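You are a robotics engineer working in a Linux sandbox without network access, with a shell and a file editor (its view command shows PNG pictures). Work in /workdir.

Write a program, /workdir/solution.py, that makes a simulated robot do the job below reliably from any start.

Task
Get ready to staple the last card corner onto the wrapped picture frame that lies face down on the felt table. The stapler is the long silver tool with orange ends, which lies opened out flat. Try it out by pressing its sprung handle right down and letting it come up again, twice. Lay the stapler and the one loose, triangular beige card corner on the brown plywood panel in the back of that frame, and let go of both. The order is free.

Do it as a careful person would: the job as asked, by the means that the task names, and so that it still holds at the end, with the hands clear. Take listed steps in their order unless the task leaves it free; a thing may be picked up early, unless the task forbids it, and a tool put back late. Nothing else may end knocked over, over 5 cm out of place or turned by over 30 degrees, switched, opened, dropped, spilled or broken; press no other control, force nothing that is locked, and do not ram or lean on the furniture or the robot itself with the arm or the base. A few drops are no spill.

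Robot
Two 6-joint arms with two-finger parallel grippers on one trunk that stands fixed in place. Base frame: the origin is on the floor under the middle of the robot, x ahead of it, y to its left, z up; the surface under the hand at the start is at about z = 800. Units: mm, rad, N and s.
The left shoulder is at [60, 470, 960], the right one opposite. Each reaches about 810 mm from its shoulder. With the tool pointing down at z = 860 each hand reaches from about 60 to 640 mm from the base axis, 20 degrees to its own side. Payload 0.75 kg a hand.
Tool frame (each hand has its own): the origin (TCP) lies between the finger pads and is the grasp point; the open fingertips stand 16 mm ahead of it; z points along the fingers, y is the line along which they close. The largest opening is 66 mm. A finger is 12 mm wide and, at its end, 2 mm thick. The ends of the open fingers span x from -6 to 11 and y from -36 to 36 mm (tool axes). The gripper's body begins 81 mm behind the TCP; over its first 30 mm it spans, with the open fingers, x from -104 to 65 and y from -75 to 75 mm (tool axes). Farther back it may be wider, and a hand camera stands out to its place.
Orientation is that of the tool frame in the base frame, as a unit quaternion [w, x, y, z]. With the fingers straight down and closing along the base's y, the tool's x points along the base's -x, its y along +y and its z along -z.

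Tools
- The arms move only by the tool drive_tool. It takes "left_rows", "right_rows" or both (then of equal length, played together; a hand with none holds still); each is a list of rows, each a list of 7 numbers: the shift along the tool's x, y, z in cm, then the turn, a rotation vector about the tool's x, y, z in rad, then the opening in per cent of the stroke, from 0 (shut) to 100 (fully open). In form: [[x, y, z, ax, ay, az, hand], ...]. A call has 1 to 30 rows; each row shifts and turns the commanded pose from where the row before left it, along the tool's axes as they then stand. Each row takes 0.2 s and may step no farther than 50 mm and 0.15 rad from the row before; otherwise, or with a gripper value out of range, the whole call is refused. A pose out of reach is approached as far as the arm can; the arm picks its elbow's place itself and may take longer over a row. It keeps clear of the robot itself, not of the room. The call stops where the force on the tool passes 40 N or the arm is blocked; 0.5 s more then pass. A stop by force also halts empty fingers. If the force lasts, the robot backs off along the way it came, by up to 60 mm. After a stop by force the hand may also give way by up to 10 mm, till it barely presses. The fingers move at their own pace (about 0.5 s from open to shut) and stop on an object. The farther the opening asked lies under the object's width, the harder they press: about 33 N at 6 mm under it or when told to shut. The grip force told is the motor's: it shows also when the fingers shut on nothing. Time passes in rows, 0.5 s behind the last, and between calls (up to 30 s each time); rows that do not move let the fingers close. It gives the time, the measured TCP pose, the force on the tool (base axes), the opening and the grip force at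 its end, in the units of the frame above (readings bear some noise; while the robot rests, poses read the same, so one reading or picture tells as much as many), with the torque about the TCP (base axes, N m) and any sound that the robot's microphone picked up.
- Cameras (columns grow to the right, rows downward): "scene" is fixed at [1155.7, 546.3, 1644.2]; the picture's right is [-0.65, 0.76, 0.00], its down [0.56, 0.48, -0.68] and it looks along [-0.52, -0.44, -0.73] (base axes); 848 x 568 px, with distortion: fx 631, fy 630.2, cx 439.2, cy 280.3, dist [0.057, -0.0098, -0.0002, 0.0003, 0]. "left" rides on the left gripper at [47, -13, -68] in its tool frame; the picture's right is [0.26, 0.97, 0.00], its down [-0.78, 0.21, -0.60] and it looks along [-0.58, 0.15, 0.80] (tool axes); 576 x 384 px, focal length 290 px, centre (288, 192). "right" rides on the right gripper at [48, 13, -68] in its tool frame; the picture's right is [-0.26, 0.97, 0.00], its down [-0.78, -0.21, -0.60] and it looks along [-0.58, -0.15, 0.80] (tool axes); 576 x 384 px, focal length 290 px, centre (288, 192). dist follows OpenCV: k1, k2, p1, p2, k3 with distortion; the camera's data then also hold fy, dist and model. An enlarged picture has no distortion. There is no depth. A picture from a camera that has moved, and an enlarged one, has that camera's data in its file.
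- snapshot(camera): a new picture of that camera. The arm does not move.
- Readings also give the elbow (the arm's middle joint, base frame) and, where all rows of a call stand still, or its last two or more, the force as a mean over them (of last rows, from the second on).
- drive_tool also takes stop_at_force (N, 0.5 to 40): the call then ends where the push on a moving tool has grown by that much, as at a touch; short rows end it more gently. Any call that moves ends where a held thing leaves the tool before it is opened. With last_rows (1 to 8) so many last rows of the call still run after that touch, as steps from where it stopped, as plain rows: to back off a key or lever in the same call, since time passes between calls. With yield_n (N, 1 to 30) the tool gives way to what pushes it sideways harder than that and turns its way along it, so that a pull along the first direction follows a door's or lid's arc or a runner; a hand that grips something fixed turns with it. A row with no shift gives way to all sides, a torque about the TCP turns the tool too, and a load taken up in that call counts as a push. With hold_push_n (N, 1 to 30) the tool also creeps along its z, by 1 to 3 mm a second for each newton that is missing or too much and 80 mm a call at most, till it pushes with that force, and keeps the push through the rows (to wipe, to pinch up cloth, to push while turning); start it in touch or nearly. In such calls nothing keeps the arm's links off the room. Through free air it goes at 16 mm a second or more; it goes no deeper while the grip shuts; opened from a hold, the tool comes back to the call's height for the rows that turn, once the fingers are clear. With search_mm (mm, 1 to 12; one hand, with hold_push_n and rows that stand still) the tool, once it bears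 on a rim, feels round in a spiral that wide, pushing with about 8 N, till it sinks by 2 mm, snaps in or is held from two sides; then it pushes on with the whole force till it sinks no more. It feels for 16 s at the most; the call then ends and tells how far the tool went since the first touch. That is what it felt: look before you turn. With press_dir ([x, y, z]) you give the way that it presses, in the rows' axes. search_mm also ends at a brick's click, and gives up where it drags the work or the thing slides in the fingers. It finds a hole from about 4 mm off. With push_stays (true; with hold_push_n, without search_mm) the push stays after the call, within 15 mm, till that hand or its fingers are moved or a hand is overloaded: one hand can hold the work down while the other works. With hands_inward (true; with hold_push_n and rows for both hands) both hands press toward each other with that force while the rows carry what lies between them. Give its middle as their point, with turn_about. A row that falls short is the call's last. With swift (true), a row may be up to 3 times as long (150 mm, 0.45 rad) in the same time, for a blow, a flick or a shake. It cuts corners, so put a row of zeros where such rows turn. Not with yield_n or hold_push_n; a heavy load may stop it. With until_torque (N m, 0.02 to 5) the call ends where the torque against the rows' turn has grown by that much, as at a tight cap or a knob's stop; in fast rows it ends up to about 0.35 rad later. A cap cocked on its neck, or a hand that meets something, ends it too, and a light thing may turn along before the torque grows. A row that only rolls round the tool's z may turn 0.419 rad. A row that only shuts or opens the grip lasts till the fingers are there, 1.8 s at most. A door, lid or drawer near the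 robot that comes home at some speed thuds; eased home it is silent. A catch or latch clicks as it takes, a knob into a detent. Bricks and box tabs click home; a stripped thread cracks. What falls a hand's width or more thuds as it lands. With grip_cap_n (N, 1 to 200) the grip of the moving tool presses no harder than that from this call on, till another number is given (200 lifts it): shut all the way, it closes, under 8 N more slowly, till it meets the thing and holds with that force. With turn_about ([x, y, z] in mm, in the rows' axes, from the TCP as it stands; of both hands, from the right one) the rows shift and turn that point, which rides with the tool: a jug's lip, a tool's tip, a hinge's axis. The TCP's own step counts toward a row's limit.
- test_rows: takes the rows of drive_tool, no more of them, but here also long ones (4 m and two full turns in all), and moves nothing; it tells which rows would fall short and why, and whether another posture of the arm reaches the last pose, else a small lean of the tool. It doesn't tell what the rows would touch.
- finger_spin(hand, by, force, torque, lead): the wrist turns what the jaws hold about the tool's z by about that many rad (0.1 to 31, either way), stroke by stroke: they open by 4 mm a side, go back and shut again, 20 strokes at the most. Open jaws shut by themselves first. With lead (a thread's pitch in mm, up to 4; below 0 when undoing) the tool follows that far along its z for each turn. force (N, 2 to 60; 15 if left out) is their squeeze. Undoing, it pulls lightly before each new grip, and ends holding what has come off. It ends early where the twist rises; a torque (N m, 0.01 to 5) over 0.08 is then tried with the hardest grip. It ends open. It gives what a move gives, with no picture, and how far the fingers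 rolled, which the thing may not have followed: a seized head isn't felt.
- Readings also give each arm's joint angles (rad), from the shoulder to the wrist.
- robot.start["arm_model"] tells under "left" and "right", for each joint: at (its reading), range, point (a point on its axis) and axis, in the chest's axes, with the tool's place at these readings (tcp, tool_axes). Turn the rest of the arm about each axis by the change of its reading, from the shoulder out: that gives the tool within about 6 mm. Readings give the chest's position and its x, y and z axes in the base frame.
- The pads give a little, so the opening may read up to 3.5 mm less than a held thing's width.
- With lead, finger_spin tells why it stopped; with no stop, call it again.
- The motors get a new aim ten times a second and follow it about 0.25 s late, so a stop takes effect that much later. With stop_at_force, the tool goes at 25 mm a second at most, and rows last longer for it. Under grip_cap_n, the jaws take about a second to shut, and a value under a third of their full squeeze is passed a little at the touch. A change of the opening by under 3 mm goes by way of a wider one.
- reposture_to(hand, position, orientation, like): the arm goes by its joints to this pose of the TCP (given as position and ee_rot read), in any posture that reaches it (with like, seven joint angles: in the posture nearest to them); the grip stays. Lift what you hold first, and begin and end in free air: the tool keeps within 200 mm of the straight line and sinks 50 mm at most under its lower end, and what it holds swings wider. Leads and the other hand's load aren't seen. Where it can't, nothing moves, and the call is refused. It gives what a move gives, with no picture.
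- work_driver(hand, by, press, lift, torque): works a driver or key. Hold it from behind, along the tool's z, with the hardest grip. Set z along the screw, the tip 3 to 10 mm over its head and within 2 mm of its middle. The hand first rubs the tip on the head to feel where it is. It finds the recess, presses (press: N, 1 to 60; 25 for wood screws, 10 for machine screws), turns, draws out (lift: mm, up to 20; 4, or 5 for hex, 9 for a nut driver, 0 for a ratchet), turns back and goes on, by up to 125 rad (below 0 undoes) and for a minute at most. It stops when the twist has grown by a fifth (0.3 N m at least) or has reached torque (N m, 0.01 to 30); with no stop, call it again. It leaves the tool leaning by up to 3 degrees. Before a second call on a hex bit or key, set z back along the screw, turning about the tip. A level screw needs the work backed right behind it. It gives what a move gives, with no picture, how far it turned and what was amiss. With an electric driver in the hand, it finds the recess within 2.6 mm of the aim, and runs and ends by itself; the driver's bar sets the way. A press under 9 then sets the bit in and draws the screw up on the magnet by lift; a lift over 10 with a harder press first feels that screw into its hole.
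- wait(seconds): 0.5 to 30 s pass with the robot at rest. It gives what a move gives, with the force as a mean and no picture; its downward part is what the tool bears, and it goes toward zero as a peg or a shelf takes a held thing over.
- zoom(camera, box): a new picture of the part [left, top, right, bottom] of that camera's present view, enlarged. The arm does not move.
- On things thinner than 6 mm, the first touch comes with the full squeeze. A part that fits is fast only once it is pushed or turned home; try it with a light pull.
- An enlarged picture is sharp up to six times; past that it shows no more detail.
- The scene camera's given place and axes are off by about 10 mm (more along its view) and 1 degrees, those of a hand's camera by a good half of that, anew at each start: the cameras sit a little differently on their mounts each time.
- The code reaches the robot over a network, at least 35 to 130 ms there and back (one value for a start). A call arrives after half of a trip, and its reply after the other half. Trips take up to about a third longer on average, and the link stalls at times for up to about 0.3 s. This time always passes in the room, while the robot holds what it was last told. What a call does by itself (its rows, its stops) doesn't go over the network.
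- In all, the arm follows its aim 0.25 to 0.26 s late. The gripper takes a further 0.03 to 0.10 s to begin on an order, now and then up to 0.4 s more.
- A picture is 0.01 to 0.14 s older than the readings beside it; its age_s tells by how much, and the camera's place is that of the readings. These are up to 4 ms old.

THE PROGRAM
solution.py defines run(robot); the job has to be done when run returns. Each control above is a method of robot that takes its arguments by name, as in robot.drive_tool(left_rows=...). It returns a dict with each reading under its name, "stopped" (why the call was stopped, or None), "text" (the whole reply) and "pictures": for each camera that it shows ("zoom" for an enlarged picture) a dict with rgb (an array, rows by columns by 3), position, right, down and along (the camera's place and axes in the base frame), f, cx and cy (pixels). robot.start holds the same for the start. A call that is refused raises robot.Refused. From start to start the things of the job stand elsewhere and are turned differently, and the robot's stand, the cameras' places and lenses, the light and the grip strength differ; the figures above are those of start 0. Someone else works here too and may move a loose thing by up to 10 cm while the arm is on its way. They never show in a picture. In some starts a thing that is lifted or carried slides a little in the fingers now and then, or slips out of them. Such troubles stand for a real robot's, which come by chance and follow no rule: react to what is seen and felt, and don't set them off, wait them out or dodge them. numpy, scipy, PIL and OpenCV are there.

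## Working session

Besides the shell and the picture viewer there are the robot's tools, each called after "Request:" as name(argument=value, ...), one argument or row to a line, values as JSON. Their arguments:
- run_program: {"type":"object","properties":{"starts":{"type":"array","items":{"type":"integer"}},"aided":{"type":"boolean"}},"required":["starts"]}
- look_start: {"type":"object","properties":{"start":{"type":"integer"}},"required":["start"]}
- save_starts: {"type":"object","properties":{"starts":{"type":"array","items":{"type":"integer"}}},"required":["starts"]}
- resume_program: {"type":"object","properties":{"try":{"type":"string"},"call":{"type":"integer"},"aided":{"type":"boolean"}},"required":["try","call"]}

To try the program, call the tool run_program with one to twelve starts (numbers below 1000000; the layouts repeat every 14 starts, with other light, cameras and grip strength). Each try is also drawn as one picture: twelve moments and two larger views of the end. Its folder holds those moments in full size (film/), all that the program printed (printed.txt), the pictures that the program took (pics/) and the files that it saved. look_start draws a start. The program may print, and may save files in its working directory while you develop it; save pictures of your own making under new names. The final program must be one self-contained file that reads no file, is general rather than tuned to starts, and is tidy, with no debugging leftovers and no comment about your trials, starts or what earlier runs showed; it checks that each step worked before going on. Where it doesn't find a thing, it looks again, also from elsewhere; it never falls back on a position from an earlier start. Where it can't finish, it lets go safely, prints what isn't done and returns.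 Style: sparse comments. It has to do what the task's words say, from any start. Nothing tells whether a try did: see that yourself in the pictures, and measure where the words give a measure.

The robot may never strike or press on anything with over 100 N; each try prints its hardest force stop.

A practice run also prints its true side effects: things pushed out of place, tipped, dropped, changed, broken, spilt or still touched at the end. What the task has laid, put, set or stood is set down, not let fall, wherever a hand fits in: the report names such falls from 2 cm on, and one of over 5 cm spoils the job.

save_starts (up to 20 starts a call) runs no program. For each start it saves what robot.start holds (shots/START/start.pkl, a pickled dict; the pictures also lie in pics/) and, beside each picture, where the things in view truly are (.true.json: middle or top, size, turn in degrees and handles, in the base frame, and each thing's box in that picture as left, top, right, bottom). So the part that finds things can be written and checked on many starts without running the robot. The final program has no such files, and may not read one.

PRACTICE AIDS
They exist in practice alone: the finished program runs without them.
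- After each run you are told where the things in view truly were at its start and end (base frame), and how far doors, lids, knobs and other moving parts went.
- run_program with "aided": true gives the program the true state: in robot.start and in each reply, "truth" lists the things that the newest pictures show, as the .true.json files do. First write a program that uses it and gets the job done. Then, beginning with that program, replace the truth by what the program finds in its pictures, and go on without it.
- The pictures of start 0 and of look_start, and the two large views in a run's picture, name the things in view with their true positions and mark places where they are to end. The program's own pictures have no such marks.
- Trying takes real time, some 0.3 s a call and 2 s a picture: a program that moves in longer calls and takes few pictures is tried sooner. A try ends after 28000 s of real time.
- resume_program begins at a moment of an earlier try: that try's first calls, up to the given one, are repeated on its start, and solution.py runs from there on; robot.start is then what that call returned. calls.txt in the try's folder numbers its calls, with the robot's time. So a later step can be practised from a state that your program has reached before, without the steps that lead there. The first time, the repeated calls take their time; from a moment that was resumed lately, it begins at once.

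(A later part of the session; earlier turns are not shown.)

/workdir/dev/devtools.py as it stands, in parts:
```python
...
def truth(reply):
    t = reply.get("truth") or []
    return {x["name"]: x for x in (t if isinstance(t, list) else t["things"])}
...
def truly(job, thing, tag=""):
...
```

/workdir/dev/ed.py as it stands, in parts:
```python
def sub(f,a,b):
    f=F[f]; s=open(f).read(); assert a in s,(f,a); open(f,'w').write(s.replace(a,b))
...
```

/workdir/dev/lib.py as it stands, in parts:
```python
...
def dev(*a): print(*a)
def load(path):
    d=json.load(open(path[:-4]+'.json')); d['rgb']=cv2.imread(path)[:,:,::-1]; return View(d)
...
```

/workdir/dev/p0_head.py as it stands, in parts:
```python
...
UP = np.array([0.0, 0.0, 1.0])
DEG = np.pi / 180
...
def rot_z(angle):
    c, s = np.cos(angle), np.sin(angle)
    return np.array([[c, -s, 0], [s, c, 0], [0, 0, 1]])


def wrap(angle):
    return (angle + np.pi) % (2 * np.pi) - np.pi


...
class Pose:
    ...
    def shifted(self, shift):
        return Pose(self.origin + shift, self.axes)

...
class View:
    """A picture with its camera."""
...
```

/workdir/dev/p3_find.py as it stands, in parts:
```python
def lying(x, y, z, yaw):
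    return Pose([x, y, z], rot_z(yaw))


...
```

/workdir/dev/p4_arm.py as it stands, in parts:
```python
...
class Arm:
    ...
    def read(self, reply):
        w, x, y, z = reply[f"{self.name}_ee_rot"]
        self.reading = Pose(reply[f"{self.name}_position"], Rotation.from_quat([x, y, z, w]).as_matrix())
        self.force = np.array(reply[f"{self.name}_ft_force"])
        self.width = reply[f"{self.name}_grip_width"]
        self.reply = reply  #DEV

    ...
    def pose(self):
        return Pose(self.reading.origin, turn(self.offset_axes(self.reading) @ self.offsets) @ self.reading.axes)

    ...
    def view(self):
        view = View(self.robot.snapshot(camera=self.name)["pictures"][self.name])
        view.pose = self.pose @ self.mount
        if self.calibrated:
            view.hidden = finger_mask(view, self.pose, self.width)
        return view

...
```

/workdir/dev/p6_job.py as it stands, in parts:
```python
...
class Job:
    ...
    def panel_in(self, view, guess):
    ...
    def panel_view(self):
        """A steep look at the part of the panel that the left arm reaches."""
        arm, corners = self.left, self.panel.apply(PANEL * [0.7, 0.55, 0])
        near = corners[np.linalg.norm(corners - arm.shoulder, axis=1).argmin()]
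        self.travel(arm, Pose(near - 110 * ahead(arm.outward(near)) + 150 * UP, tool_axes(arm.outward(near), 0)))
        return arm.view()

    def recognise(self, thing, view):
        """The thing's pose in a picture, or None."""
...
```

```bash
cd /workdir && cat dev/p5_plan.py dev/p6_job.py
```

```text
# ---------------------------------------------------------------- planning

GRIP_HEIGHT = 21.5          # of the TCP over a thing's underside
CARRY_Z = TABLE_Z + 42      # of a carried thing's underside
LONG_LEAN = 39 * DEG        # gives the reach that the panel needs
PANEL_MARGIN = 10


class Thing:
    def __init__(self, name, form, colour, guess, squeeze):
        self.name, self.form, self.colour, self.guess, self.squeeze = name, form, colour, guess, squeeze
        self.pose, self.laid = None, False

    @property
    def solid(self):
        return self.pose.apply(self.form.solid)

    @property
    def marks(self):
        return self.pose.apply(np.vstack(self.form.parts))

    @property
    def opening(self):
        return min(self.form.width + 26, Arm.STROKE)


def before(tool):
    """Where the hand stands before it closes in on a grasp."""
    return tool.shifted(42 * UP - 30 * ahead(heading_of(tool.axes)))


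def grasps(arm, thing, pose, leans, obstacles):
    """The grasps, in the thing's frame, that the arm can take with the thing at this pose."""
    hand = hand_points(thing.opening)
    for lean, (x, y, heading) in itertools.product(leans, thing.form.holds):
        grasp = Pose([x, y, GRIP_HEIGHT], tool_axes(heading, lean))
        tool = pose @ grasp
        if all(arm.can_take(p, 2) for p in (tool, before(tool), tool.shifted(42 * UP))):
            swept = np.vstack([tool.apply(hand) + s * (before(tool).origin - tool.origin) for s in (0, 0.3, 0.6)])
            if all(clearance(swept, solid) > 2 for solid in obstacles):
                yield grasp


def can_carry(arm, start, goal):
    return all(arm.can_take(pose) for pose in arm.path(start, goal))


def panel_place(arm, thing, grasp, panel, obstacles):
    """Where the thing fits on the panel, near its edges so that room is left: (margin, pose)."""
    ticks = [np.arange(-half, half, 3) for half in PANEL_HALF]
    spots = panel.apply(np.stack(np.meshgrid(*ticks, [0.0]), -1).reshape(-1, 3))
    foot = rim(thing.form.solid)
    bulk = np.vstack([foot, grasp.apply(hand_points(thing.form.width + 14))])
    best = (-np.inf, None)
    for heading in arm.outward(panel.origin) + np.arange(-50, 51, 5) * DEG:
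        place = lying(0, 0, 0, heading - heading_of(grasp.axes))
        wrists = spots + arm.wrist(arm.as_read(place @ grasp)) + (CARRY_Z - PANEL_Z) * UP
        near = spots[np.linalg.norm(wrists, axis=1) < arm.reach - 1, None]
        if len(near):
            inside = (PANEL_HALF - np.abs(panel.local(near + place.apply(foot))[..., :2])).min(-1)
            margin = np.minimum(inside.min(-1), PANEL_MARGIN)
            for solid in obstacles:
                margin = np.minimum(margin, 2 * clearance(near + place.apply(bulk), solid))
            value = margin - inside.mean(-1) / 20
            if value.max() > best[0]:
                best = (value.max(), place.shifted(near[value.argmax(), 0]))
    return best


def delivery(arm, thing, panel, obstacles, neighbours):
    """The best (grasp, place) that takes the thing straight onto the panel, or None."""
    options = []
    for grasp in grasps(arm, thing, thing.pose, [LONG_LEAN], obstacles):
        margin, place = panel_place(arm, thing, grasp, panel, neighbours)
        if margin > -2 and can_carry(arm, thing.pose.at_height(CARRY_Z) @ grasp, place.at_height(CARRY_Z) @ grasp):
            options.append((margin, grasp, place))
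    return max(options, key=lambda o: o[0])[1:] if options else None


def staging(arm, taker, thing, obstacles, is_bare):
    """The (grasp, place) by which an arm lays the thing ready on the table for the taker, or None."""
    middle, options = thing.pose.apply(thing.form.middle), []
    foot = rim(thing.form.solid) - thing.form.middle * [1, 1, 0]
    holds = list(grasps(arm, thing, thing.pose, np.array([10, 0, 22, 35]) * DEG, obstacles))
    for radius, angle, swing in itertools.product(range(480, 621, 20), range(-60, -9, 4), range(-60, 61, 20)):
        centre = (taker.shoulder + radius * ahead(angle * DEG)) * [1, 1, 0] + TABLE_Z * UP
        spot = lying(*centre, (angle + swing) * DEG - thing.form.holds[0][2])
        place = spot @ lying(*-thing.form.middle[:2], 0, 0)
        tool = place @ Pose([*thing.form.holds[0][:2], GRIP_HEIGHT], tool_axes(thing.form.holds[0][2], LONG_LEAN))
        if (taker.can_take(tool, 25) and taker.wrist_angles(tool)[1] > 0.33 and is_bare(spot.apply(foot))
                and all(clearance(spot.apply(foot), solid) > 35 for solid in obstacles)):
            effort = np.linalg.norm(centre - middle) + 60 * abs(wrap(place.yaw - thing.pose.yaw))
            options.append((effort, place))
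    for _, place in sorted(options, key=lambda o: o[0]):
        for grasp in holds:
            start, goal = thing.pose.at_height(CARRY_Z) @ grasp, place.at_height(CARRY_Z) @ grasp
            if arm.can_take(place @ grasp, 5) and arm.can_take(goal, 5) and can_carry(arm, start, goal):
                return grasp, place
    return None


def pressing(arm, stapler):
    """The tool's axes for pressing the stapler's cap, or None if it is out of reach."""
    cap = stapler.apply(CAP_TOP)
    for lean in np.arange(0, 31, 3) * DEG:
        axes = tool_axes(arm.outward(cap), lean)
        if arm.can_take(Pose(cap + 30 * UP - axes @ FINGERTIP, axes), 10):
            return axes
    return None


# ---------------------------------------------------------------- the job

class Job:
    CLEAR_Z = TABLE_Z + 100

    def __init__(self, robot):
        self.robot = robot
        self.left, self.right = Arm(robot, "left"), Arm(robot, "right")
        self.stapler = Thing("stapler", STAPLER_UPRIGHT, "orange", guess_stapler, 200)
        self.card = Thing("card corner", CARD_FLAT, "beige", guess_card, 6)
        self.panel, self.scene, self.presses = None, None, 0
        self.parked, self.holder = set(), None

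    # ------------------------------------------------------------ getting about

    def rise(self, arm):
        if arm.pose.origin[2] < self.CLEAR_Z - 10:
            arm.move(arm.pose.at_height(self.CLEAR_Z))

    def travel(self, arm, goal):
        """Take an empty hand to a pose in free air, with the other arm out of the way."""
        self.park(self.right if arm is self.left else self.left)
        self.parked.discard(arm)
        self.rise(arm)
        arm.opening = Arm.STROKE
        upright = arm.within_reach(Pose(arm.pose.origin, tool_axes(heading_of(arm.pose.axes), 0)))
        arm.move(*([] if can_carry(arm, arm.pose, goal) else [upright]), goal, pace=40)

    def park(self, arm):
        if arm not in self.parked:
            self.rise(arm)
            arm.reposture(Pose(arm.shoulder + [250, 0, 40], tool_axes(0, 0)))
            self.parked.add(arm)

    # ------------------------------------------------------------ looking

    def overview(self):
        for arm in (self.right, self.left):
            self.park(arm)
        self.scene = View(self.robot.snapshot(camera="scene")["pictures"]["scene"])
        return self.scene

    def enlarged(self, point, span):
        middle, half = self.scene.project(point), span / 2 * self.scene.scale_at(point) * np.array([1, 2 / 3])
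        middle = np.clip(middle, half, self.scene.size - half)
        box = [float(v) for v in (*(middle - half), *(middle + half))]
        return View(self.robot.zoom(camera="scene", box=box)["pictures"]["zoom"])

    def panel_in(self, view, guess):
        colours = Colours(view)
        turns = [guess @ lying(0, 0, 0, angle * DEG) for angle in (-6, -3, 0, 3, 6)]
        _, pose, shift = match(view, colours.plywood, colours.tape, [PANEL], turns, 60, detail=60)
        pose = pose.shifted(view.pose.axes[:, :2] @ shift / view.scale_at(pose.origin))
        pose, quality, seen = fit(view, colours.untaped, [PANEL], pose, (25, 25, 20, 4, 4, 6), (20, 12, 6, 3, 3))
        dev("panel", quality, seen, pose.origin, pose.yaw / DEG)  #DEV
        return pose if quality > 0.85 and seen > 0.6 else None

    def calibrate(self, arm, panel):
        """Set the hand camera right by the fingertips and the panel; gives the panel as this arm finds it."""
        heading = arm.outward(panel.origin)
        heading += np.clip(wrap(2 * (panel.yaw - 12 * DEG - heading)) / 2, -20 * DEG, 20 * DEG)
        for back, height in ((275, 165), (250, 190), (300, 150)):
            pose = Pose(panel.origin - back * ahead(heading) + height * UP, tool_axes(heading, 5 * DEG))
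            for _ in range(4):
                origin = arm.within_reach(pose).origin
                slant = np.arctan2(np.linalg.norm((panel.origin - origin)[:2]) - 150, height)
                pose = Pose(origin, tool_axes(bearing(panel.origin - origin) - arm.side * 7 * DEG, slant - 30 * DEG))
            self.travel(arm, pose)
            arm.calibrate()
            seen = arm.calibrated and self.panel_in(arm.view(), panel)
            if seen:
                found = arm.levelled(seen, panel.yaw)
                arm.true_up(seen, panel.yaw)
                return found
        raise Trouble(f"the {arm.name} hand's camera does not show the panel")

    def find_panel(self):
        view = self.overview()
        colours = Colours(view)
        value, pose = guess_panel(view, colours)
        pose, quality, _ = fit(view, colours.untaped, [PANEL], pose, (15, 15, 3, 1, 1, 4), (8, 5, 3, 3))
        dev("scene panel", value, quality, pose.origin, pose.yaw / DEG)  #DEV
        if value < 0.3:
            raise Trouble("the plywood panel is not in sight")
        self.panel = self.calibrate(self.left, lying(*pose.origin[:2], PANEL_Z, pose.yaw))
        dev("panel found", self.panel.origin, self.panel.yaw / DEG, self.left.offsets / DEG)  #DEV
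        self.bare_panel = self.panel_view()
        seen = self.panel_in(self.bare_panel, self.panel)
        if seen:
            dev("panel again", self.left.levelled(seen).origin, seen.yaw / DEG)  #DEV
            self.panel = self.left.levelled(seen)

    def panel_view(self):
        """A steep look at the part of the panel that the left arm reaches."""
        arm, corners = self.left, self.panel.apply(PANEL * [0.7, 0.55, 0])
        near = corners[np.linalg.norm(corners - arm.shoulder, axis=1).argmin()]
        self.travel(arm, Pose(near - 110 * ahead(arm.outward(near)) + 150 * UP, tool_axes(arm.outward(near), 0)))
        return arm.view()

    def recognise(self, thing, view):
        """The thing's pose in a picture, or None."""
        colours = Colours(view)
        fits = [fit(view, getattr(colours, thing.colour), thing.form.parts, guess, (8, 8, 6, 1, 1, 8), (12, 6, 3, 3))
                for guess in thing.guess(view, colours)]
        dev("recognise", thing.name, [(p.origin, round(p.yaw / DEG), round(float(q), 2), round(float(s), 2)) for p, q, s in fits[:3]])  #DEV
        fits = [(quality * seen, pose) for pose, quality, seen in fits
                if quality > 0.72 and seen > 0.7 and not self.is_fixed(thing, pose)]
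        return max(fits, key=lambda f: f[0])[1] if fits else None

    def is_fixed(self, thing, pose):
        """Whether this is one of the card corners that are stapled to the frame already."""
        corners = self.panel.apply(FRAME)[:, :2]
        return thing is self.card and np.linalg.norm(corners - pose.apply(CARD[0])[:2], axis=1).min() < 35

    def hints(self, thing):
        """Poses at which the thing may lie: where it was last, then from one camera after another."""
        if thing.pose:
            yield thing.pose
        view = self.overview()
        for guess in thing.guess(view, Colours(view)):
            if not self.is_fixed(thing, guess):
                yield self.recognise(thing, self.enlarged(guess.origin, 330))
        for angle, radius in itertools.product((-45, -20), (380,)):
            station = self.left.shoulder + radius * ahead(angle * DEG)
            self.travel(self.left, Pose([*station[:2], TABLE_Z + 230], tool_axes(angle * DEG, 10 * DEG)))
            yield self.recognise(thing, self.left.view())

    def inspect(self, arm, thing, heading):
        """Look closely at where the thing should be, and take its pose from that if it is seen."""
        for _ in range(3):
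            vantage = arm.vantage(thing.marks, heading)
            if not vantage:
                return False
            if not arm.calibrated:
                self.calibrate(arm, self.panel)
            self.travel(arm, vantage)
            seen = self.recognise(thing, arm.view())
            if not seen:
                return False
            expected, thing.pose = thing.marks, arm.levelled(seen)
            dev("inspect", arm.name, thing.name, thing.pose.origin, thing.pose.yaw / DEG)  #DEV
            if np.linalg.norm(thing.marks - expected, axis=1).max() < 30:
                return True
        return False

    def nearer_arm(self, thing):
        middle = thing.pose.apply(thing.form.middle)
        left, right = (np.linalg.norm((middle - arm.shoulder)[:2]) for arm in (self.left, self.right))
        return self.left if left < max(700, right) else self.right

    def locate(self, thing):
        for hint in filter(None, self.hints(thing)):
            thing.pose = lying(*hint.origin[:2], TABLE_Z, hint.yaw)
            arm = self.nearer_arm(thing)
            if self.inspect(arm, thing, arm.outward(thing.pose.origin)):
                truly(self, thing)  #DEV
                return arm
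        thing.pose = None
        raise Trouble(f"the {thing.name} is nowhere to be seen")

    def confirm(self, arm, thing):
        """From close by, make sure that the thing still lies where it was seen."""
        view = arm.view()
        score = getattr(Colours(view), thing.colour)
        pose, quality, seen = fit(view, score, thing.form.parts, thing.pose, (4, 4, 3, 0.7, 0.7, 2), (20, 10, 5, 3, 3))
        offset = pose.apply(np.vstack(thing.form.parts)) - thing.marks
        dev("confirm", thing.name, quality, seen, offset.mean(0), np.abs(offset).max())  #DEV
        if quality < 0.55 or np.abs(offset).max() > 10:
            raise Trouble(f"the {thing.name} is not where it was")
        thing.pose = lying(*pose.origin, pose.yaw)

    # ------------------------------------------------------------ handling

    def stroke(self, arm):
        """Press the cap under the fingertips until more force sinks it no farther, and come up again."""
        start, aim = arm.reading, arm.aim
        top = self.stapler.pose.apply(CAP_TOP)[2]
        gap, depths = arm.pose.apply(FINGERTIP)[2] - top, []
        arm.drive([arm.bearing_down(start, aim, gap + sink, force) for sink, force in ((-3, 0), (0, 0), (2, 2), (4, 5), (6, 8))])
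        for force in (11, 14, 17, 20):
            arm.drive([arm.bearing_down(start, aim, gap + 8, force)] * 3)
            depths.append(top - arm.pose.apply(FINGERTIP)[2])
            bottomed = len(depths) > 1 and depths[-1] - depths[-2] < 0.7 and depths[-1] > 6
            if bottomed or depths[-1] > 15:
                break
        dev("stroke", gap, np.array(depths), arm.force, self.stapler.pose.local(arm.pose.apply(FINGERTIP)) - CAP_TOP)  #DEV
        arm.drive([arm.bearing_down(start, aim, gap + sink, force) for sink, force in ((7, 8), (6, 3))])
        arm.shift(start.origin - arm.reading.origin, free=False, pace=5, like=aim)
        if not bottomed or depths[-1] > 15:
            raise Trouble("the stapler's handle did not go right down")

    def try_stapler(self, arm, axes):
        stapler = self.stapler

        def over_cap(height):
            return stapler.pose.apply(CAP_TOP) + height * UP - axes @ FINGERTIP

        arm.opening = 5
        arm.move(Pose(over_cap(28) - 8 * ahead(heading_of(axes)), axes))
        self.confirm(arm, stapler)
        arm.nudge(over_cap(9), 3)
        self.confirm(arm, stapler)
        while self.presses < 2:
            arm.nudge(over_cap(9), 1.8)
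            self.stroke(arm)
            self.confirm(arm, stapler)
            self.presses += 1

    def holds(self, arm, thing):
        return -6 < arm.width - thing.form.width < 5

    def pick(self, arm, thing, grasp):
        arm.opening = thing.opening
        arm.move(before(thing.pose @ grasp))
        self.confirm(arm, thing)
        tool = thing.pose @ grasp
        arm.go(tool.shifted(28 * UP), pace=12, tolerance=2.5)
        arm.move(tool, pace=10)
        dev("down", arm.pose.origin - tool.origin, arm.force)  #DEV
        if np.linalg.norm(tool.origin - arm.pose.origin) > 2.5:
            arm.shift(np.clip(tool.origin - arm.pose.origin, -6, 6))
        if np.linalg.norm(tool.origin - arm.pose.origin) > 7:
            raise Trouble(f"the fingers did not get down beside the {thing.name}")
        self.holder = arm
        arm.grip(0, grip_cap_n=thing.squeeze)
        dev("gripped", thing.name, arm.width, arm.pose.origin - tool.origin)  #DEV
        if not self.holds(arm, thing):
            raise Trouble(f"the fingers missed the {thing.name}")
        return Pose([*grasp.origin[:2], arm.pose.origin[2] - thing.pose.origin[2]], thing.pose.axes.T @ arm.pose.axes)

    def set_down(self, arm):
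        """Lower the hand until something bears what it holds, and let go."""
        for _ in range(8):
            height = arm.reading.origin[2]
            arm.shift(-9 * UP, free=False, pace=4)
            dev("lower", arm.reading.origin[2], height - arm.reading.origin[2], arm.force)  #DEV
            if height - arm.reading.origin[2] < 4.5:
                break
        self.let_go(arm)

    def let_go(self, arm):
        arm.grip(min(arm.width + 14, Arm.STROKE))
        self.holder = None
        arm.move(arm.pose.shifted(35 * UP), pace=10)

    def transfer(self, arm, thing, grasp, place):
        dev("transfer", arm.name, thing.name, grasp.origin, np.arccos(-grasp.axes[2, 2]) / DEG, "to", place.origin, place.yaw / DEG)  #DEV
        grasp = self.pick(arm, thing, grasp)
        try:
            arm.move(thing.pose.at_height(CARRY_Z) @ grasp, pace=10)
            arm.view(); truly(self, thing, f"lifted {arm.pose.origin} {arm.width}")  #DEV
            arm.go(place.at_height(CARRY_Z) @ grasp, pace=20, tolerance=3)
            arm.view(); truly(self, thing, f"carried {arm.pose.origin} {arm.width}")  #DEV
            if not self.holds(arm, thing):
                raise Trouble(f"the {thing.name} slipped")
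            arm.move((place @ grasp).shifted(5 * UP), pace=8)
        finally:
            held = arm.pose @ grasp.inverse()
            thing.pose = lying(*held.origin[:2], place.origin[2], held.yaw)
        self.set_down(arm)
        truly(self, thing, "put")  #DEV

    def is_bare(self, points):
        return points[:, 0].min() > 270 and points[:, 0].max() < 540

    def advance(self, thing):
        """Do the next step with this thing."""
        seen_by = self.locate(thing)
        other = self.card if thing is self.stapler else self.stapler
        neighbours = [other.solid] if other.pose else []
        obstacles = neighbours + [self.panel.apply(FRAME)]
        untried = thing is self.stapler and self.presses < 2
        if untried and pressing(seen_by, thing.pose) is not None:
            return self.try_stapler(seen_by, pressing(seen_by, thing.pose))
        arm, plan = self.left, None if untried else delivery(self.left, thing, self.panel, obstacles, neighbours)
        final = bool(plan)
        for helper in (self.left, self.right):
            if not plan:
                arm, plan = helper, staging(helper, self.left, thing, obstacles, self.is_bare)
        if not plan:
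            raise Trouble(f"no hand can take the {thing.name}")
        grasp, place = plan
        heading, planned = heading_of((thing.pose @ grasp).axes), thing.marks
        if arm is not seen_by or abs(wrap(heading - heading_of(arm.pose.axes))) > 25 * DEG:
            self.inspect(arm, thing, heading)
        if np.abs(thing.marks - planned).max() > 20:
            raise Trouble(f"the {thing.name} is not where it was")
        self.transfer(arm, thing, grasp, place)
        thing.laid = final
        if final:
            self.panel_view()

    def recover(self):
        if self.holder:
            self.set_down(self.holder) if self.holder.width > 5 else self.let_go(self.holder)

    def work(self):
        for _ in range(7):
            try:
                self.recover()
                if not self.panel:
                    self.find_panel()
                for thing in (self.card, self.stapler):
                    thing.pose = thing.pose or next(filter(None, self.hints(thing)), None)
                waiting = [thing for thing in (self.stapler, self.card) if not thing.laid]
                if not waiting:
                    return
                self.advance(waiting[0])
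            except (Trouble, self.robot.Refused) as trouble:
                dev("TROUBLE", trouble); truly(self, self.stapler); truly(self, self.card)  #DEV
                pass


def run(robot):
    job = Job(robot)
    job.work()
```

```bash
cd /workdir && cat dev/devtools.py dev/lib.py dev/ed.py dev/build.sh dev/show.sh dev/mont.py
```

```text
import pickle
np.set_printoptions(precision=1, suppress=True, linewidth=200)
LOG = open("dev.txt", "w") if __name__ != "lib" else None
def dev(*a):
    print(" ".join(" ".join(str(round(float(x), 2) if isinstance(x, (float, np.floating)) else x) for x in a).split()), file=LOG, flush=True)
def truth(reply):
    t = reply.get("truth") or []
    return {x["name"]: x for x in (t if isinstance(t, list) else t["things"])}
def extra(reply):
    return [l for l in reply["text"].split("\n") if not l.startswith(("left_", "right_", "chest", "time", "left joints", "right joints", "stops so far"))]

def truly(job, thing, tag=""):
    if not job.robot.start.get("truth"): return
    t = truth(job.robot.snapshot(camera="scene"))
    out = []
    if thing is job.stapler and "stapler" in t and "stapler handle" in t:
        out = [np.array(t["stapler handle"]["pivot"]) - [0, 0, 8], t["stapler"]["yaw"], "tilt", t["stapler"]["tilt"], "base", t.get("stapler base", {}).get("now")]
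    if thing is job.card and "card corner" in t:
        c = t["card corner"]; yaw = wrap((c["yaw"] + 135) * DEG)
        out = [c["centre"] + rot_z(yaw) @ [0, -3, -13], yaw / DEG, "tilt", c["tilt"]]
    dev("  TRUE", tag, thing.name, *out)
import pickle,json,time,sys,glob
sys.path.insert(0,'/workdir/dev')
from mont import mont
from kin import pose as rpose
exec(''.join(open(f).read() for f in sorted(glob.glob('/workdir/dev/p[0-9]_*.py'))))
np.set_printoptions(precision=1,suppress=True,linewidth=200)
def draw(v,parts,P,img=None,crop=True,col=(0,255,0)):
    im=(v.rgb[:,:,::-1] if img is None else np.dstack([img*255]*3)).astype(np.uint8).copy()
    u=v.project(P.apply(outline(v,parts,P)[0]))
    c=(u.min(0)+u.max(0))/2;h=max(np.ptp(u[:,0])/1.5,np.ptp(u[:,1]))*.65+6
    if not crop: c=v.size/2;h=v.size[1]/2
    k=192/h;M=np.array([[k,0,288-k*c[0]],[0,k,192-k*c[1]]]);im=cv2.warpAffine(im,M,(576,384))
    for p in u@M[:,:2].T+M[:,2]: cv2.circle(im,tuple(np.clip(p,-999,9999).round().astype(int).tolist()),2,col,-1)
    return im
def dev(*a): print(*a)
def load(path):
    d=json.load(open(path[:-4]+'.json')); d['rgb']=cv2.imread(path)[:,:,::-1]; return View(d)
class Rb:
    def __init__(s,k): s.start=pickle.load(open(f'/workdir/shots/{k}/start.pkl','rb'))
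def hand(L,path,width=66):
    v=load(path); nominal=getattr(L,'nominal',None) or L.mount; L.nominal=nominal
    L.reading=v.pose@nominal.inverse(); L.width=width
    v.pose=L.pose@L.mount
    if L.calibrated: v.hidden=finger_mask(v,L.pose,width)
    L.view=lambda: v
    return v
def sub(f,a,b):
    f=F[f]; s=open(f).read(); assert a in s,(f,a); open(f,'w').write(s.replace(a,b))
def cut(f,a,b,new):
    f=F[f]; s=open(f).read(); i=s.index(a); j=s.index(b,i) if b else len(s); open(f,'w').write(s[:i]+new+s[j:])
import glob
F=dict(enumerate(sorted(glob.glob('/workdir/dev/p[0-9]_*.py')))); F['dev']='/workdir/dev/devtools.py'
#!/bin/bash
# usage: build.sh dev|final|exp
cd /workdir
case $1 in
 exp) cat dev/p[0-4]_*.py dev/devtools.py dev/exp.py > solution.py;;
 dev) cat dev/p[0-9]_*.py dev/devtools.py $2 > solution.py;;
 final) cat dev/p[0-9]_*.py | grep -v '#DEV' > solution.py;;
esac
python3 -m py_compile solution.py
#!/bin/bash
for d in "$@"; do echo "== $d"; grep -v '^follow\|^recognise' /workdir/runs/$d/dev.txt | sed 's/array//g' | cut -c1-${W:-150} | head -${N:-60}; done
import cv2,sys,numpy as np
def mont(ims,out,cols=3,w=576):
    h=int(w*2/3)
    ims=[cv2.resize(cv2.imread(i) if isinstance(i,str) else i,(w,h),interpolation=cv2.INTER_AREA) for i in ims]
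    while len(ims)%cols: ims.append(np.zeros_like(ims[0]))
    cv2.imwrite(out,np.vstack([np.hstack(ims[i:i+cols]) for i in range(0,len(ims),cols)]))
if __name__=='__main__':
    mont(sys.argv[3:],'/workdir/tmp/a.png',int(sys.argv[1]),int(sys.argv[2]))
```

View /workdir/start0/pics/000_scene.png

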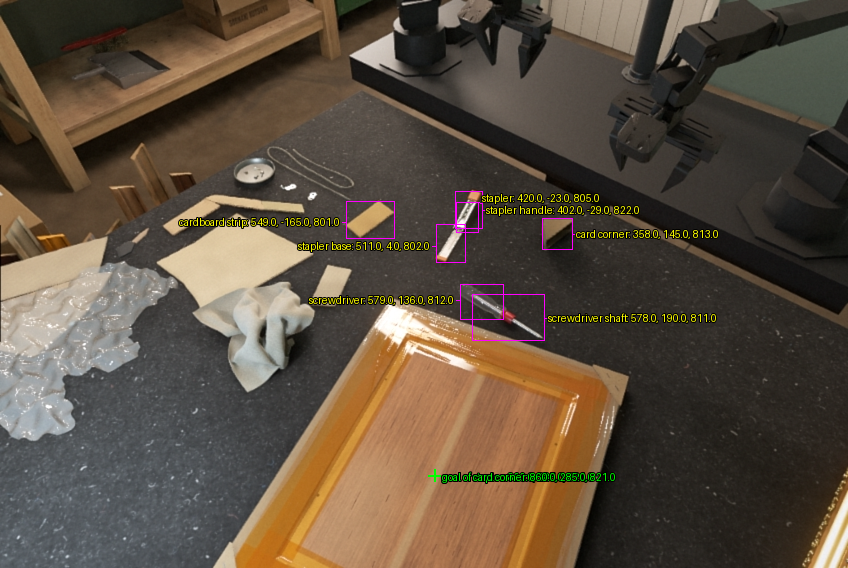

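```bash
cd /workdir && ls runs | tr '\n' ' '; ls runs/010_start5 runs/010_start5/pics | head -80; N=70 dev/show.sh 010_start5
```

```text
002_start0 003_start0 004_start1 004_start2 004_start3 004_start4 004_start5 004_start6 004_start7 004_start9 005_start3 006_start10 006_start3 006_start8 007_start7 007_start8 008_start0 008_start7 009_start0 009_start12 009_start3 009_start7 010_start0 010_start1 010_start2 010_start3 010_start4 010_start5 runs/010_start5:
calls.txt
dev.txt
film
film.png
pics
printed.txt
solution.py

runs/010_start5/pics:
000_left.json
000_left.png
000_right.json
000_right.png
000_scene.json
000_scene.png
003_scene.json
003_scene.png
006_left.json
006_left.png
007_left.json
007_left.png
009_left.json
009_left.png
011_scene.json
011_scene.png
012_zoom.json
012_zoom.png
013_scene.json
013_scene.png
014_zoom.json
014_zoom.png
016_left.json
016_left.png
017_scene.json
017_scene.png
019_left.json
019_left.png
021_left.json
021_left.png
030_left.json
030_left.png
039_left.json
039_left.png
042_left.json
042_left.png
043_scene.json
043_scene.png
045_left.json
045_left.png
048_left.json
048_left.png
054_left.json
054_left.png
055_scene.json
055_scene.png
058_left.json
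058_left.png
059_scene.json
059_scene.png
066_scene.json
066_scene.png
070_left.json
070_left.png
071_scene.json
071_scene.png
074_left.json
074_left.png
076_left.json
076_left.png
083_left.json
083_left.png
084_scene.json
084_scene.png
089_left.json
089_left.png
090_scene.json
090_scene.png
097_scene.json
097_scene.png
== 010_start5
scene panel 0.69 0.99 [870.4 342.9 823. ] 17.46
calib 1.0 [-4.7 -4. 3.5]
panel 1.0 0.83 [858.4 342.6 827.6] 19.3
panel found [855.8 334.4 822.4] 17.46 [-0.5 1.1 1.8]
panel 0.99 0.75 [855.6 335.6 823. ] 17.52
panel again [856.5 334.7 824.9] 17.52
inspect left stapler [381.5 75.8 799. ] -91.92
TRUE stapler [384. 82. 800.] -92.0 tilt 0 base 0.0
confirm stapler 0.97 0.33 [-1.1 0.8 -0.1] 1.13
confirm stapler 1.0 0.33 [-0.1 0. 0.1] 0.26
stroke 8.02 [10.5 10.5] [-10.2 14. 14.1] [ -1.3 -1.1 -10.5]
confirm stapler 0.97 0.3 [ 0.3 -0.6 0.3] 0.56
stroke 8.92 [10.7 10.9] [ 11.7 -15.8 19.2] [ -1. -0.8 -10.9]
confirm stapler 0.97 0.3 [-0.4 -1.8 -0. ] 1.94
inspect left stapler [381.2 73.7 799. ] -91.48
TRUE stapler [384. 80. 800.] -92.0 tilt 0 base 0.1
inspect left stapler [382.8 73.5 799.7] -91.57
transfer left stapler [35. 0. 21.5] 10.0 to [363.1 75.2 800. ] -172.0
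confirm stapler 0.98 0.5 [-0.8 -0.8 -0.6] 0.95
down [-0.3 1.4 -0.3] [-4.7 5.3 -2.1]
gripped stapler 15.4 [-0. 1.4 -0.1]
TRUE lifted [380.2 37.9 861.7] 15.4 stapler [384. 79. 841.] -92.0 tilt 0 base 0.1
TRUE carried [329.2 70.1 862.3] 15.4 stapler [368. 80. 843.] -172.0 tilt 0 base 0.2
lower 819.7 5.9 [-5.2 5.5 -0.1]
lower 817.6 2.1 [-4.6 6. 4. ]
TRUE put stapler [369. 78. 800.] -172.0 tilt 0 base -0.0
inspect left stapler [366.3 73.7 798.8] -172.44
TRUE stapler [369. 78. 800.] -172.0 tilt 0 base -0.0
inspect left stapler [365.1 73. 799.4] -172.28
transfer left stapler [35. 0. 21.5] 39.0 to [764.6 403.2 824.9] -164.63
confirm stapler 0.98 1.0 [-2.5 -2.7 -1.5] 3.86
down [-0.4 0.2 -0.8] [-2.8 7.2 -2. ]
gripped stapler 15.4 [-0. 0. -0.5]
TRUE lifted [326.9 65.5 860.3] 15.4 stapler [368. 77. 841.] -173.0 tilt 0 base 0.1
TRUE carried [731.8 393.9 861.2] 15.4 stapler [768. 407. 837.] -164.0 tilt 3 base 0.7
lower 843.6 5.2 [ 3.2 -0.5 -0.9]
lower 843.3 0.3 [-0.6 1.4 0.4]
TRUE put stapler [772. 406. 821.] -164.0 tilt 0 base 0.0
inspect left card corner [298.5 182.3 801.4] 90.68
TRUE card corner [300. 186.1 800. ] 91.0 tilt 0
inspect left card corner [299.8 183.1 800.8] 90.76
transfer left card corner [ 0. 20.5 21.5] 39.0 to [735.7 315.4 824.9] 150.37
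confirm card corner 0.87 0.96 [-0.8 4.6 -3.2] 4.72
down [-0.3 -0.2 0.1] [ 1.4 0.4 -1. ]
gripped card corner 39.1 [ 0.2 -0.2 0.3]
TRUE lifted [277.8 188.4 861.8] 39.1 card corner [300. 188. 842.] 90.0 tilt 1
TRUE carried [726.4 296.6 864.9] 37.2 card corner [739.8 317.4 841. ] 143.0 tilt 13
lower 852.8 0.9 [20.6 -4.4 4. ]
TRUE put card corner [738.8 320.4 822. ] 143.0 tilt 0
```

View /workdir/runs/010_start5/film.png

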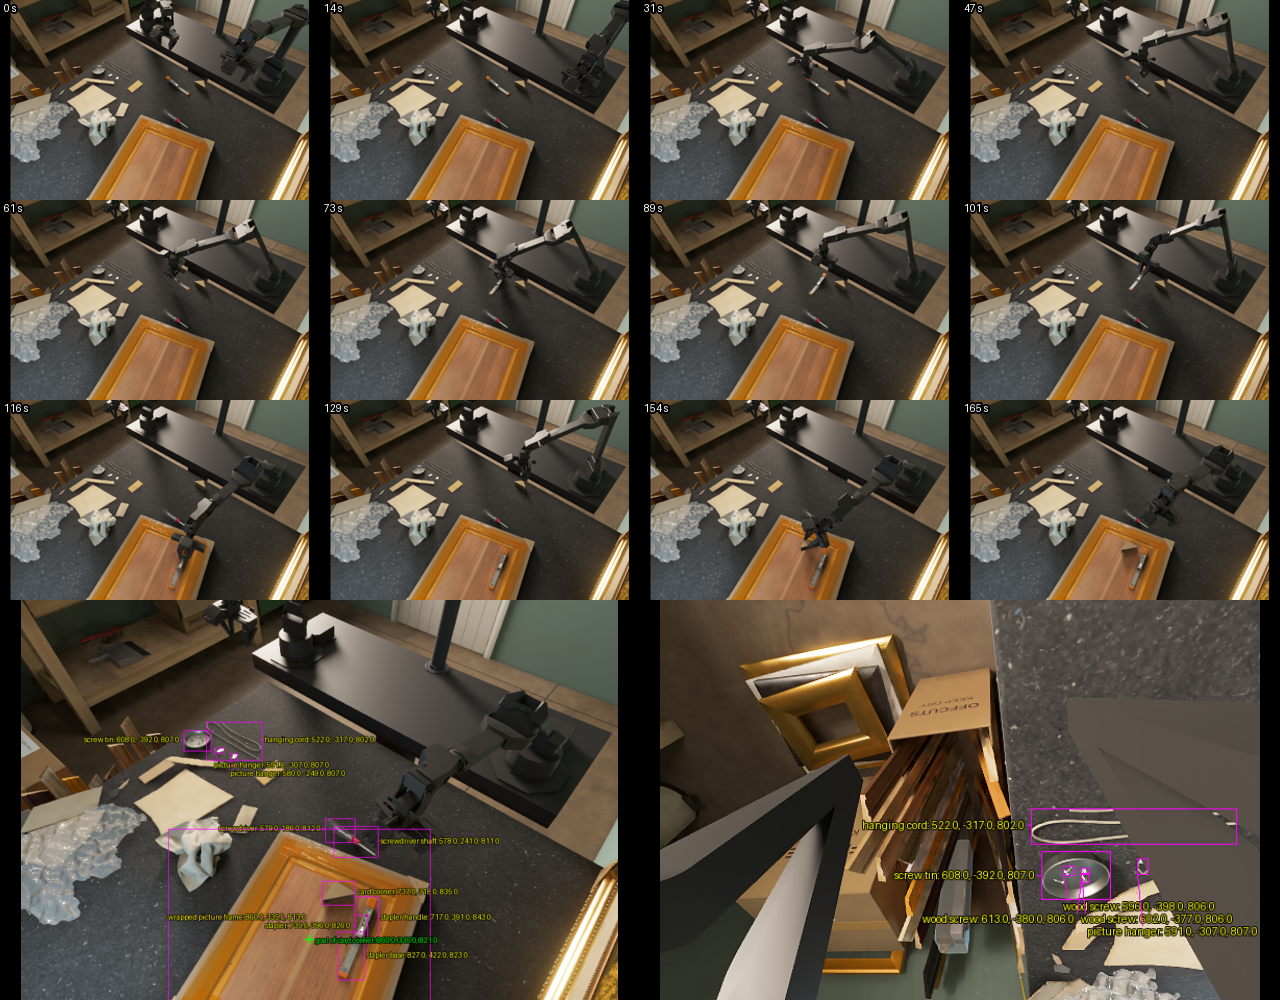

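```bash
cd /workdir && cat >> dev/devtools.py <<'EOF'

KEPT = [0]
def true_pose(job, thing):
    if not job.robot.start.get("truth"): return None
    t = truth(job.robot.snapshot(camera="scene"))
    t.update(truth(job.robot.snapshot(camera="left")))
    if thing is job.stapler and "stapler" in t and "stapler handle" in t:
        return (*(np.array(t["stapler handle"]["pivot"]) - [0, 0, 8]), t["stapler"]["yaw"] * DEG, t["stapler"]["tilt"])
    if thing is job.card and "card corner" in t:
        c = t["card corner"]; yaw = wrap((c["yaw"] + 135) * DEG)
        return (*(c["centre"] + rot_z(yaw) @ [0, -3, -13]), yaw, c["tilt"])
def keep(tag, view, job=None, thing=None, arm=None, **info):
    KEPT[0] += 1
    P = lambda p: p and (p.origin, p.axes)
    d = dict(tag=tag, rgb=view.rgb.astype(np.uint8), cam=P(view.pose), focal=view.focal, centre=view.centre, k=(view.k1, view.k2), hidden=view.hidden,
             thing=thing and thing.name, pose=thing and P(thing.pose), true=thing and true_pose(job, thing), tool=arm and P(arm.pose), width=arm and arm.width,
             panel=job and P(job.panel), **{k: P(v) if isinstance(v, Pose) else v for k, v in info.items()})
    pickle.dump(d, open(f"v{KEPT[0]:03d}_{tag}.pkl", "wb"))
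    return d["true"]
EOF
cat >> dev/lib.py <<'EOF'
def kept(path):
    d=pickle.load(open(path,'rb')); o,a=d['cam']
    v=View(dict(rgb=d['rgb'],position=o,right=a[:,0],down=a[:,1],along=a[:,2],f=d['focal'][0],fy=d['focal'][1],cx=d['centre'][0]+.5,cy=d['centre'][1]+.5,dist=d['k']))
    v.hidden=d['hidden']
    for k,x in list(d.items()):
        if isinstance(x,tuple) and len(x)==2 and np.shape(x[1])==(3,3): d[k]=Pose(*x)
    return v,d
EOF
python3 - <<'EOF'
exec(open('/workdir/dev/ed.py').read())
sub(6,'''        if quality < 0.55 or np.abs(offset).max() > 10:
''','''        t = keep("confirm", view, self, thing, arm)  #DEV
        if t and (quality < 0.55 or np.abs(offset).max() > 10) and np.linalg.norm(t[:2] - thing.pose.origin[:2]) < 22:  #DEV
            if quality > 0.55: thing.pose = lying(*pose.origin, pose.yaw)  #DEV
            return dev("CHEAT")  #DEV
        if quality < 0.55 or np.abs(offset).max() > 10:
''')
sub(6,'''            seen = self.recognise(thing, arm.view())
            if not seen:
                return False''','''            view = arm.view()
            keep("inspect", view, self, thing, arm)  #DEV
            seen = self.recognise(thing, view)
            if not seen:
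                return False''')
sub(6,'''        self.holder = arm
''','''        keep("down", arm.view(), self, thing, arm)  #DEV
        self.holder = arm
''')
sub(6,'''        dev("gripped", thing.name''','''        keep("gripped", arm.view(), self, thing, arm)  #DEV
        dev("gripped", thing.name''')
sub(6,'''arm.view(); truly(self, thing, f"lifted''','''keep("lifted", arm.view(), self, thing, arm, grasp=grasp); truly(self, thing, f"lifted''')
sub(6,'''arm.view(); truly(self, thing, f"carried''','''keep("carried", arm.view(), self, thing, arm, grasp=grasp); truly(self, thing, f"carried''')
sub(6,'''        if final:
            self.panel_view()''','''        if final:
            keep("released", arm.view(), self, thing, arm)  #DEV
            keep("laid", self.panel_view(), self, thing, arm)  #DEV''')
sub(6,'''        seen = self.panel_in(self.bare_panel, self.panel)
''','''        keep("bare", self.bare_panel, self, None, self.left)  #DEV
        seen = self.panel_in(self.bare_panel, self.panel)
''')
sub(6,'range(7):','range(10):')
sub(5,'tool.shifted(42 * UP - 30 * ahead','tool.shifted(42 * UP - 45 * ahead')
EOF
dev/build.sh dev
```

```text
(no output)
```

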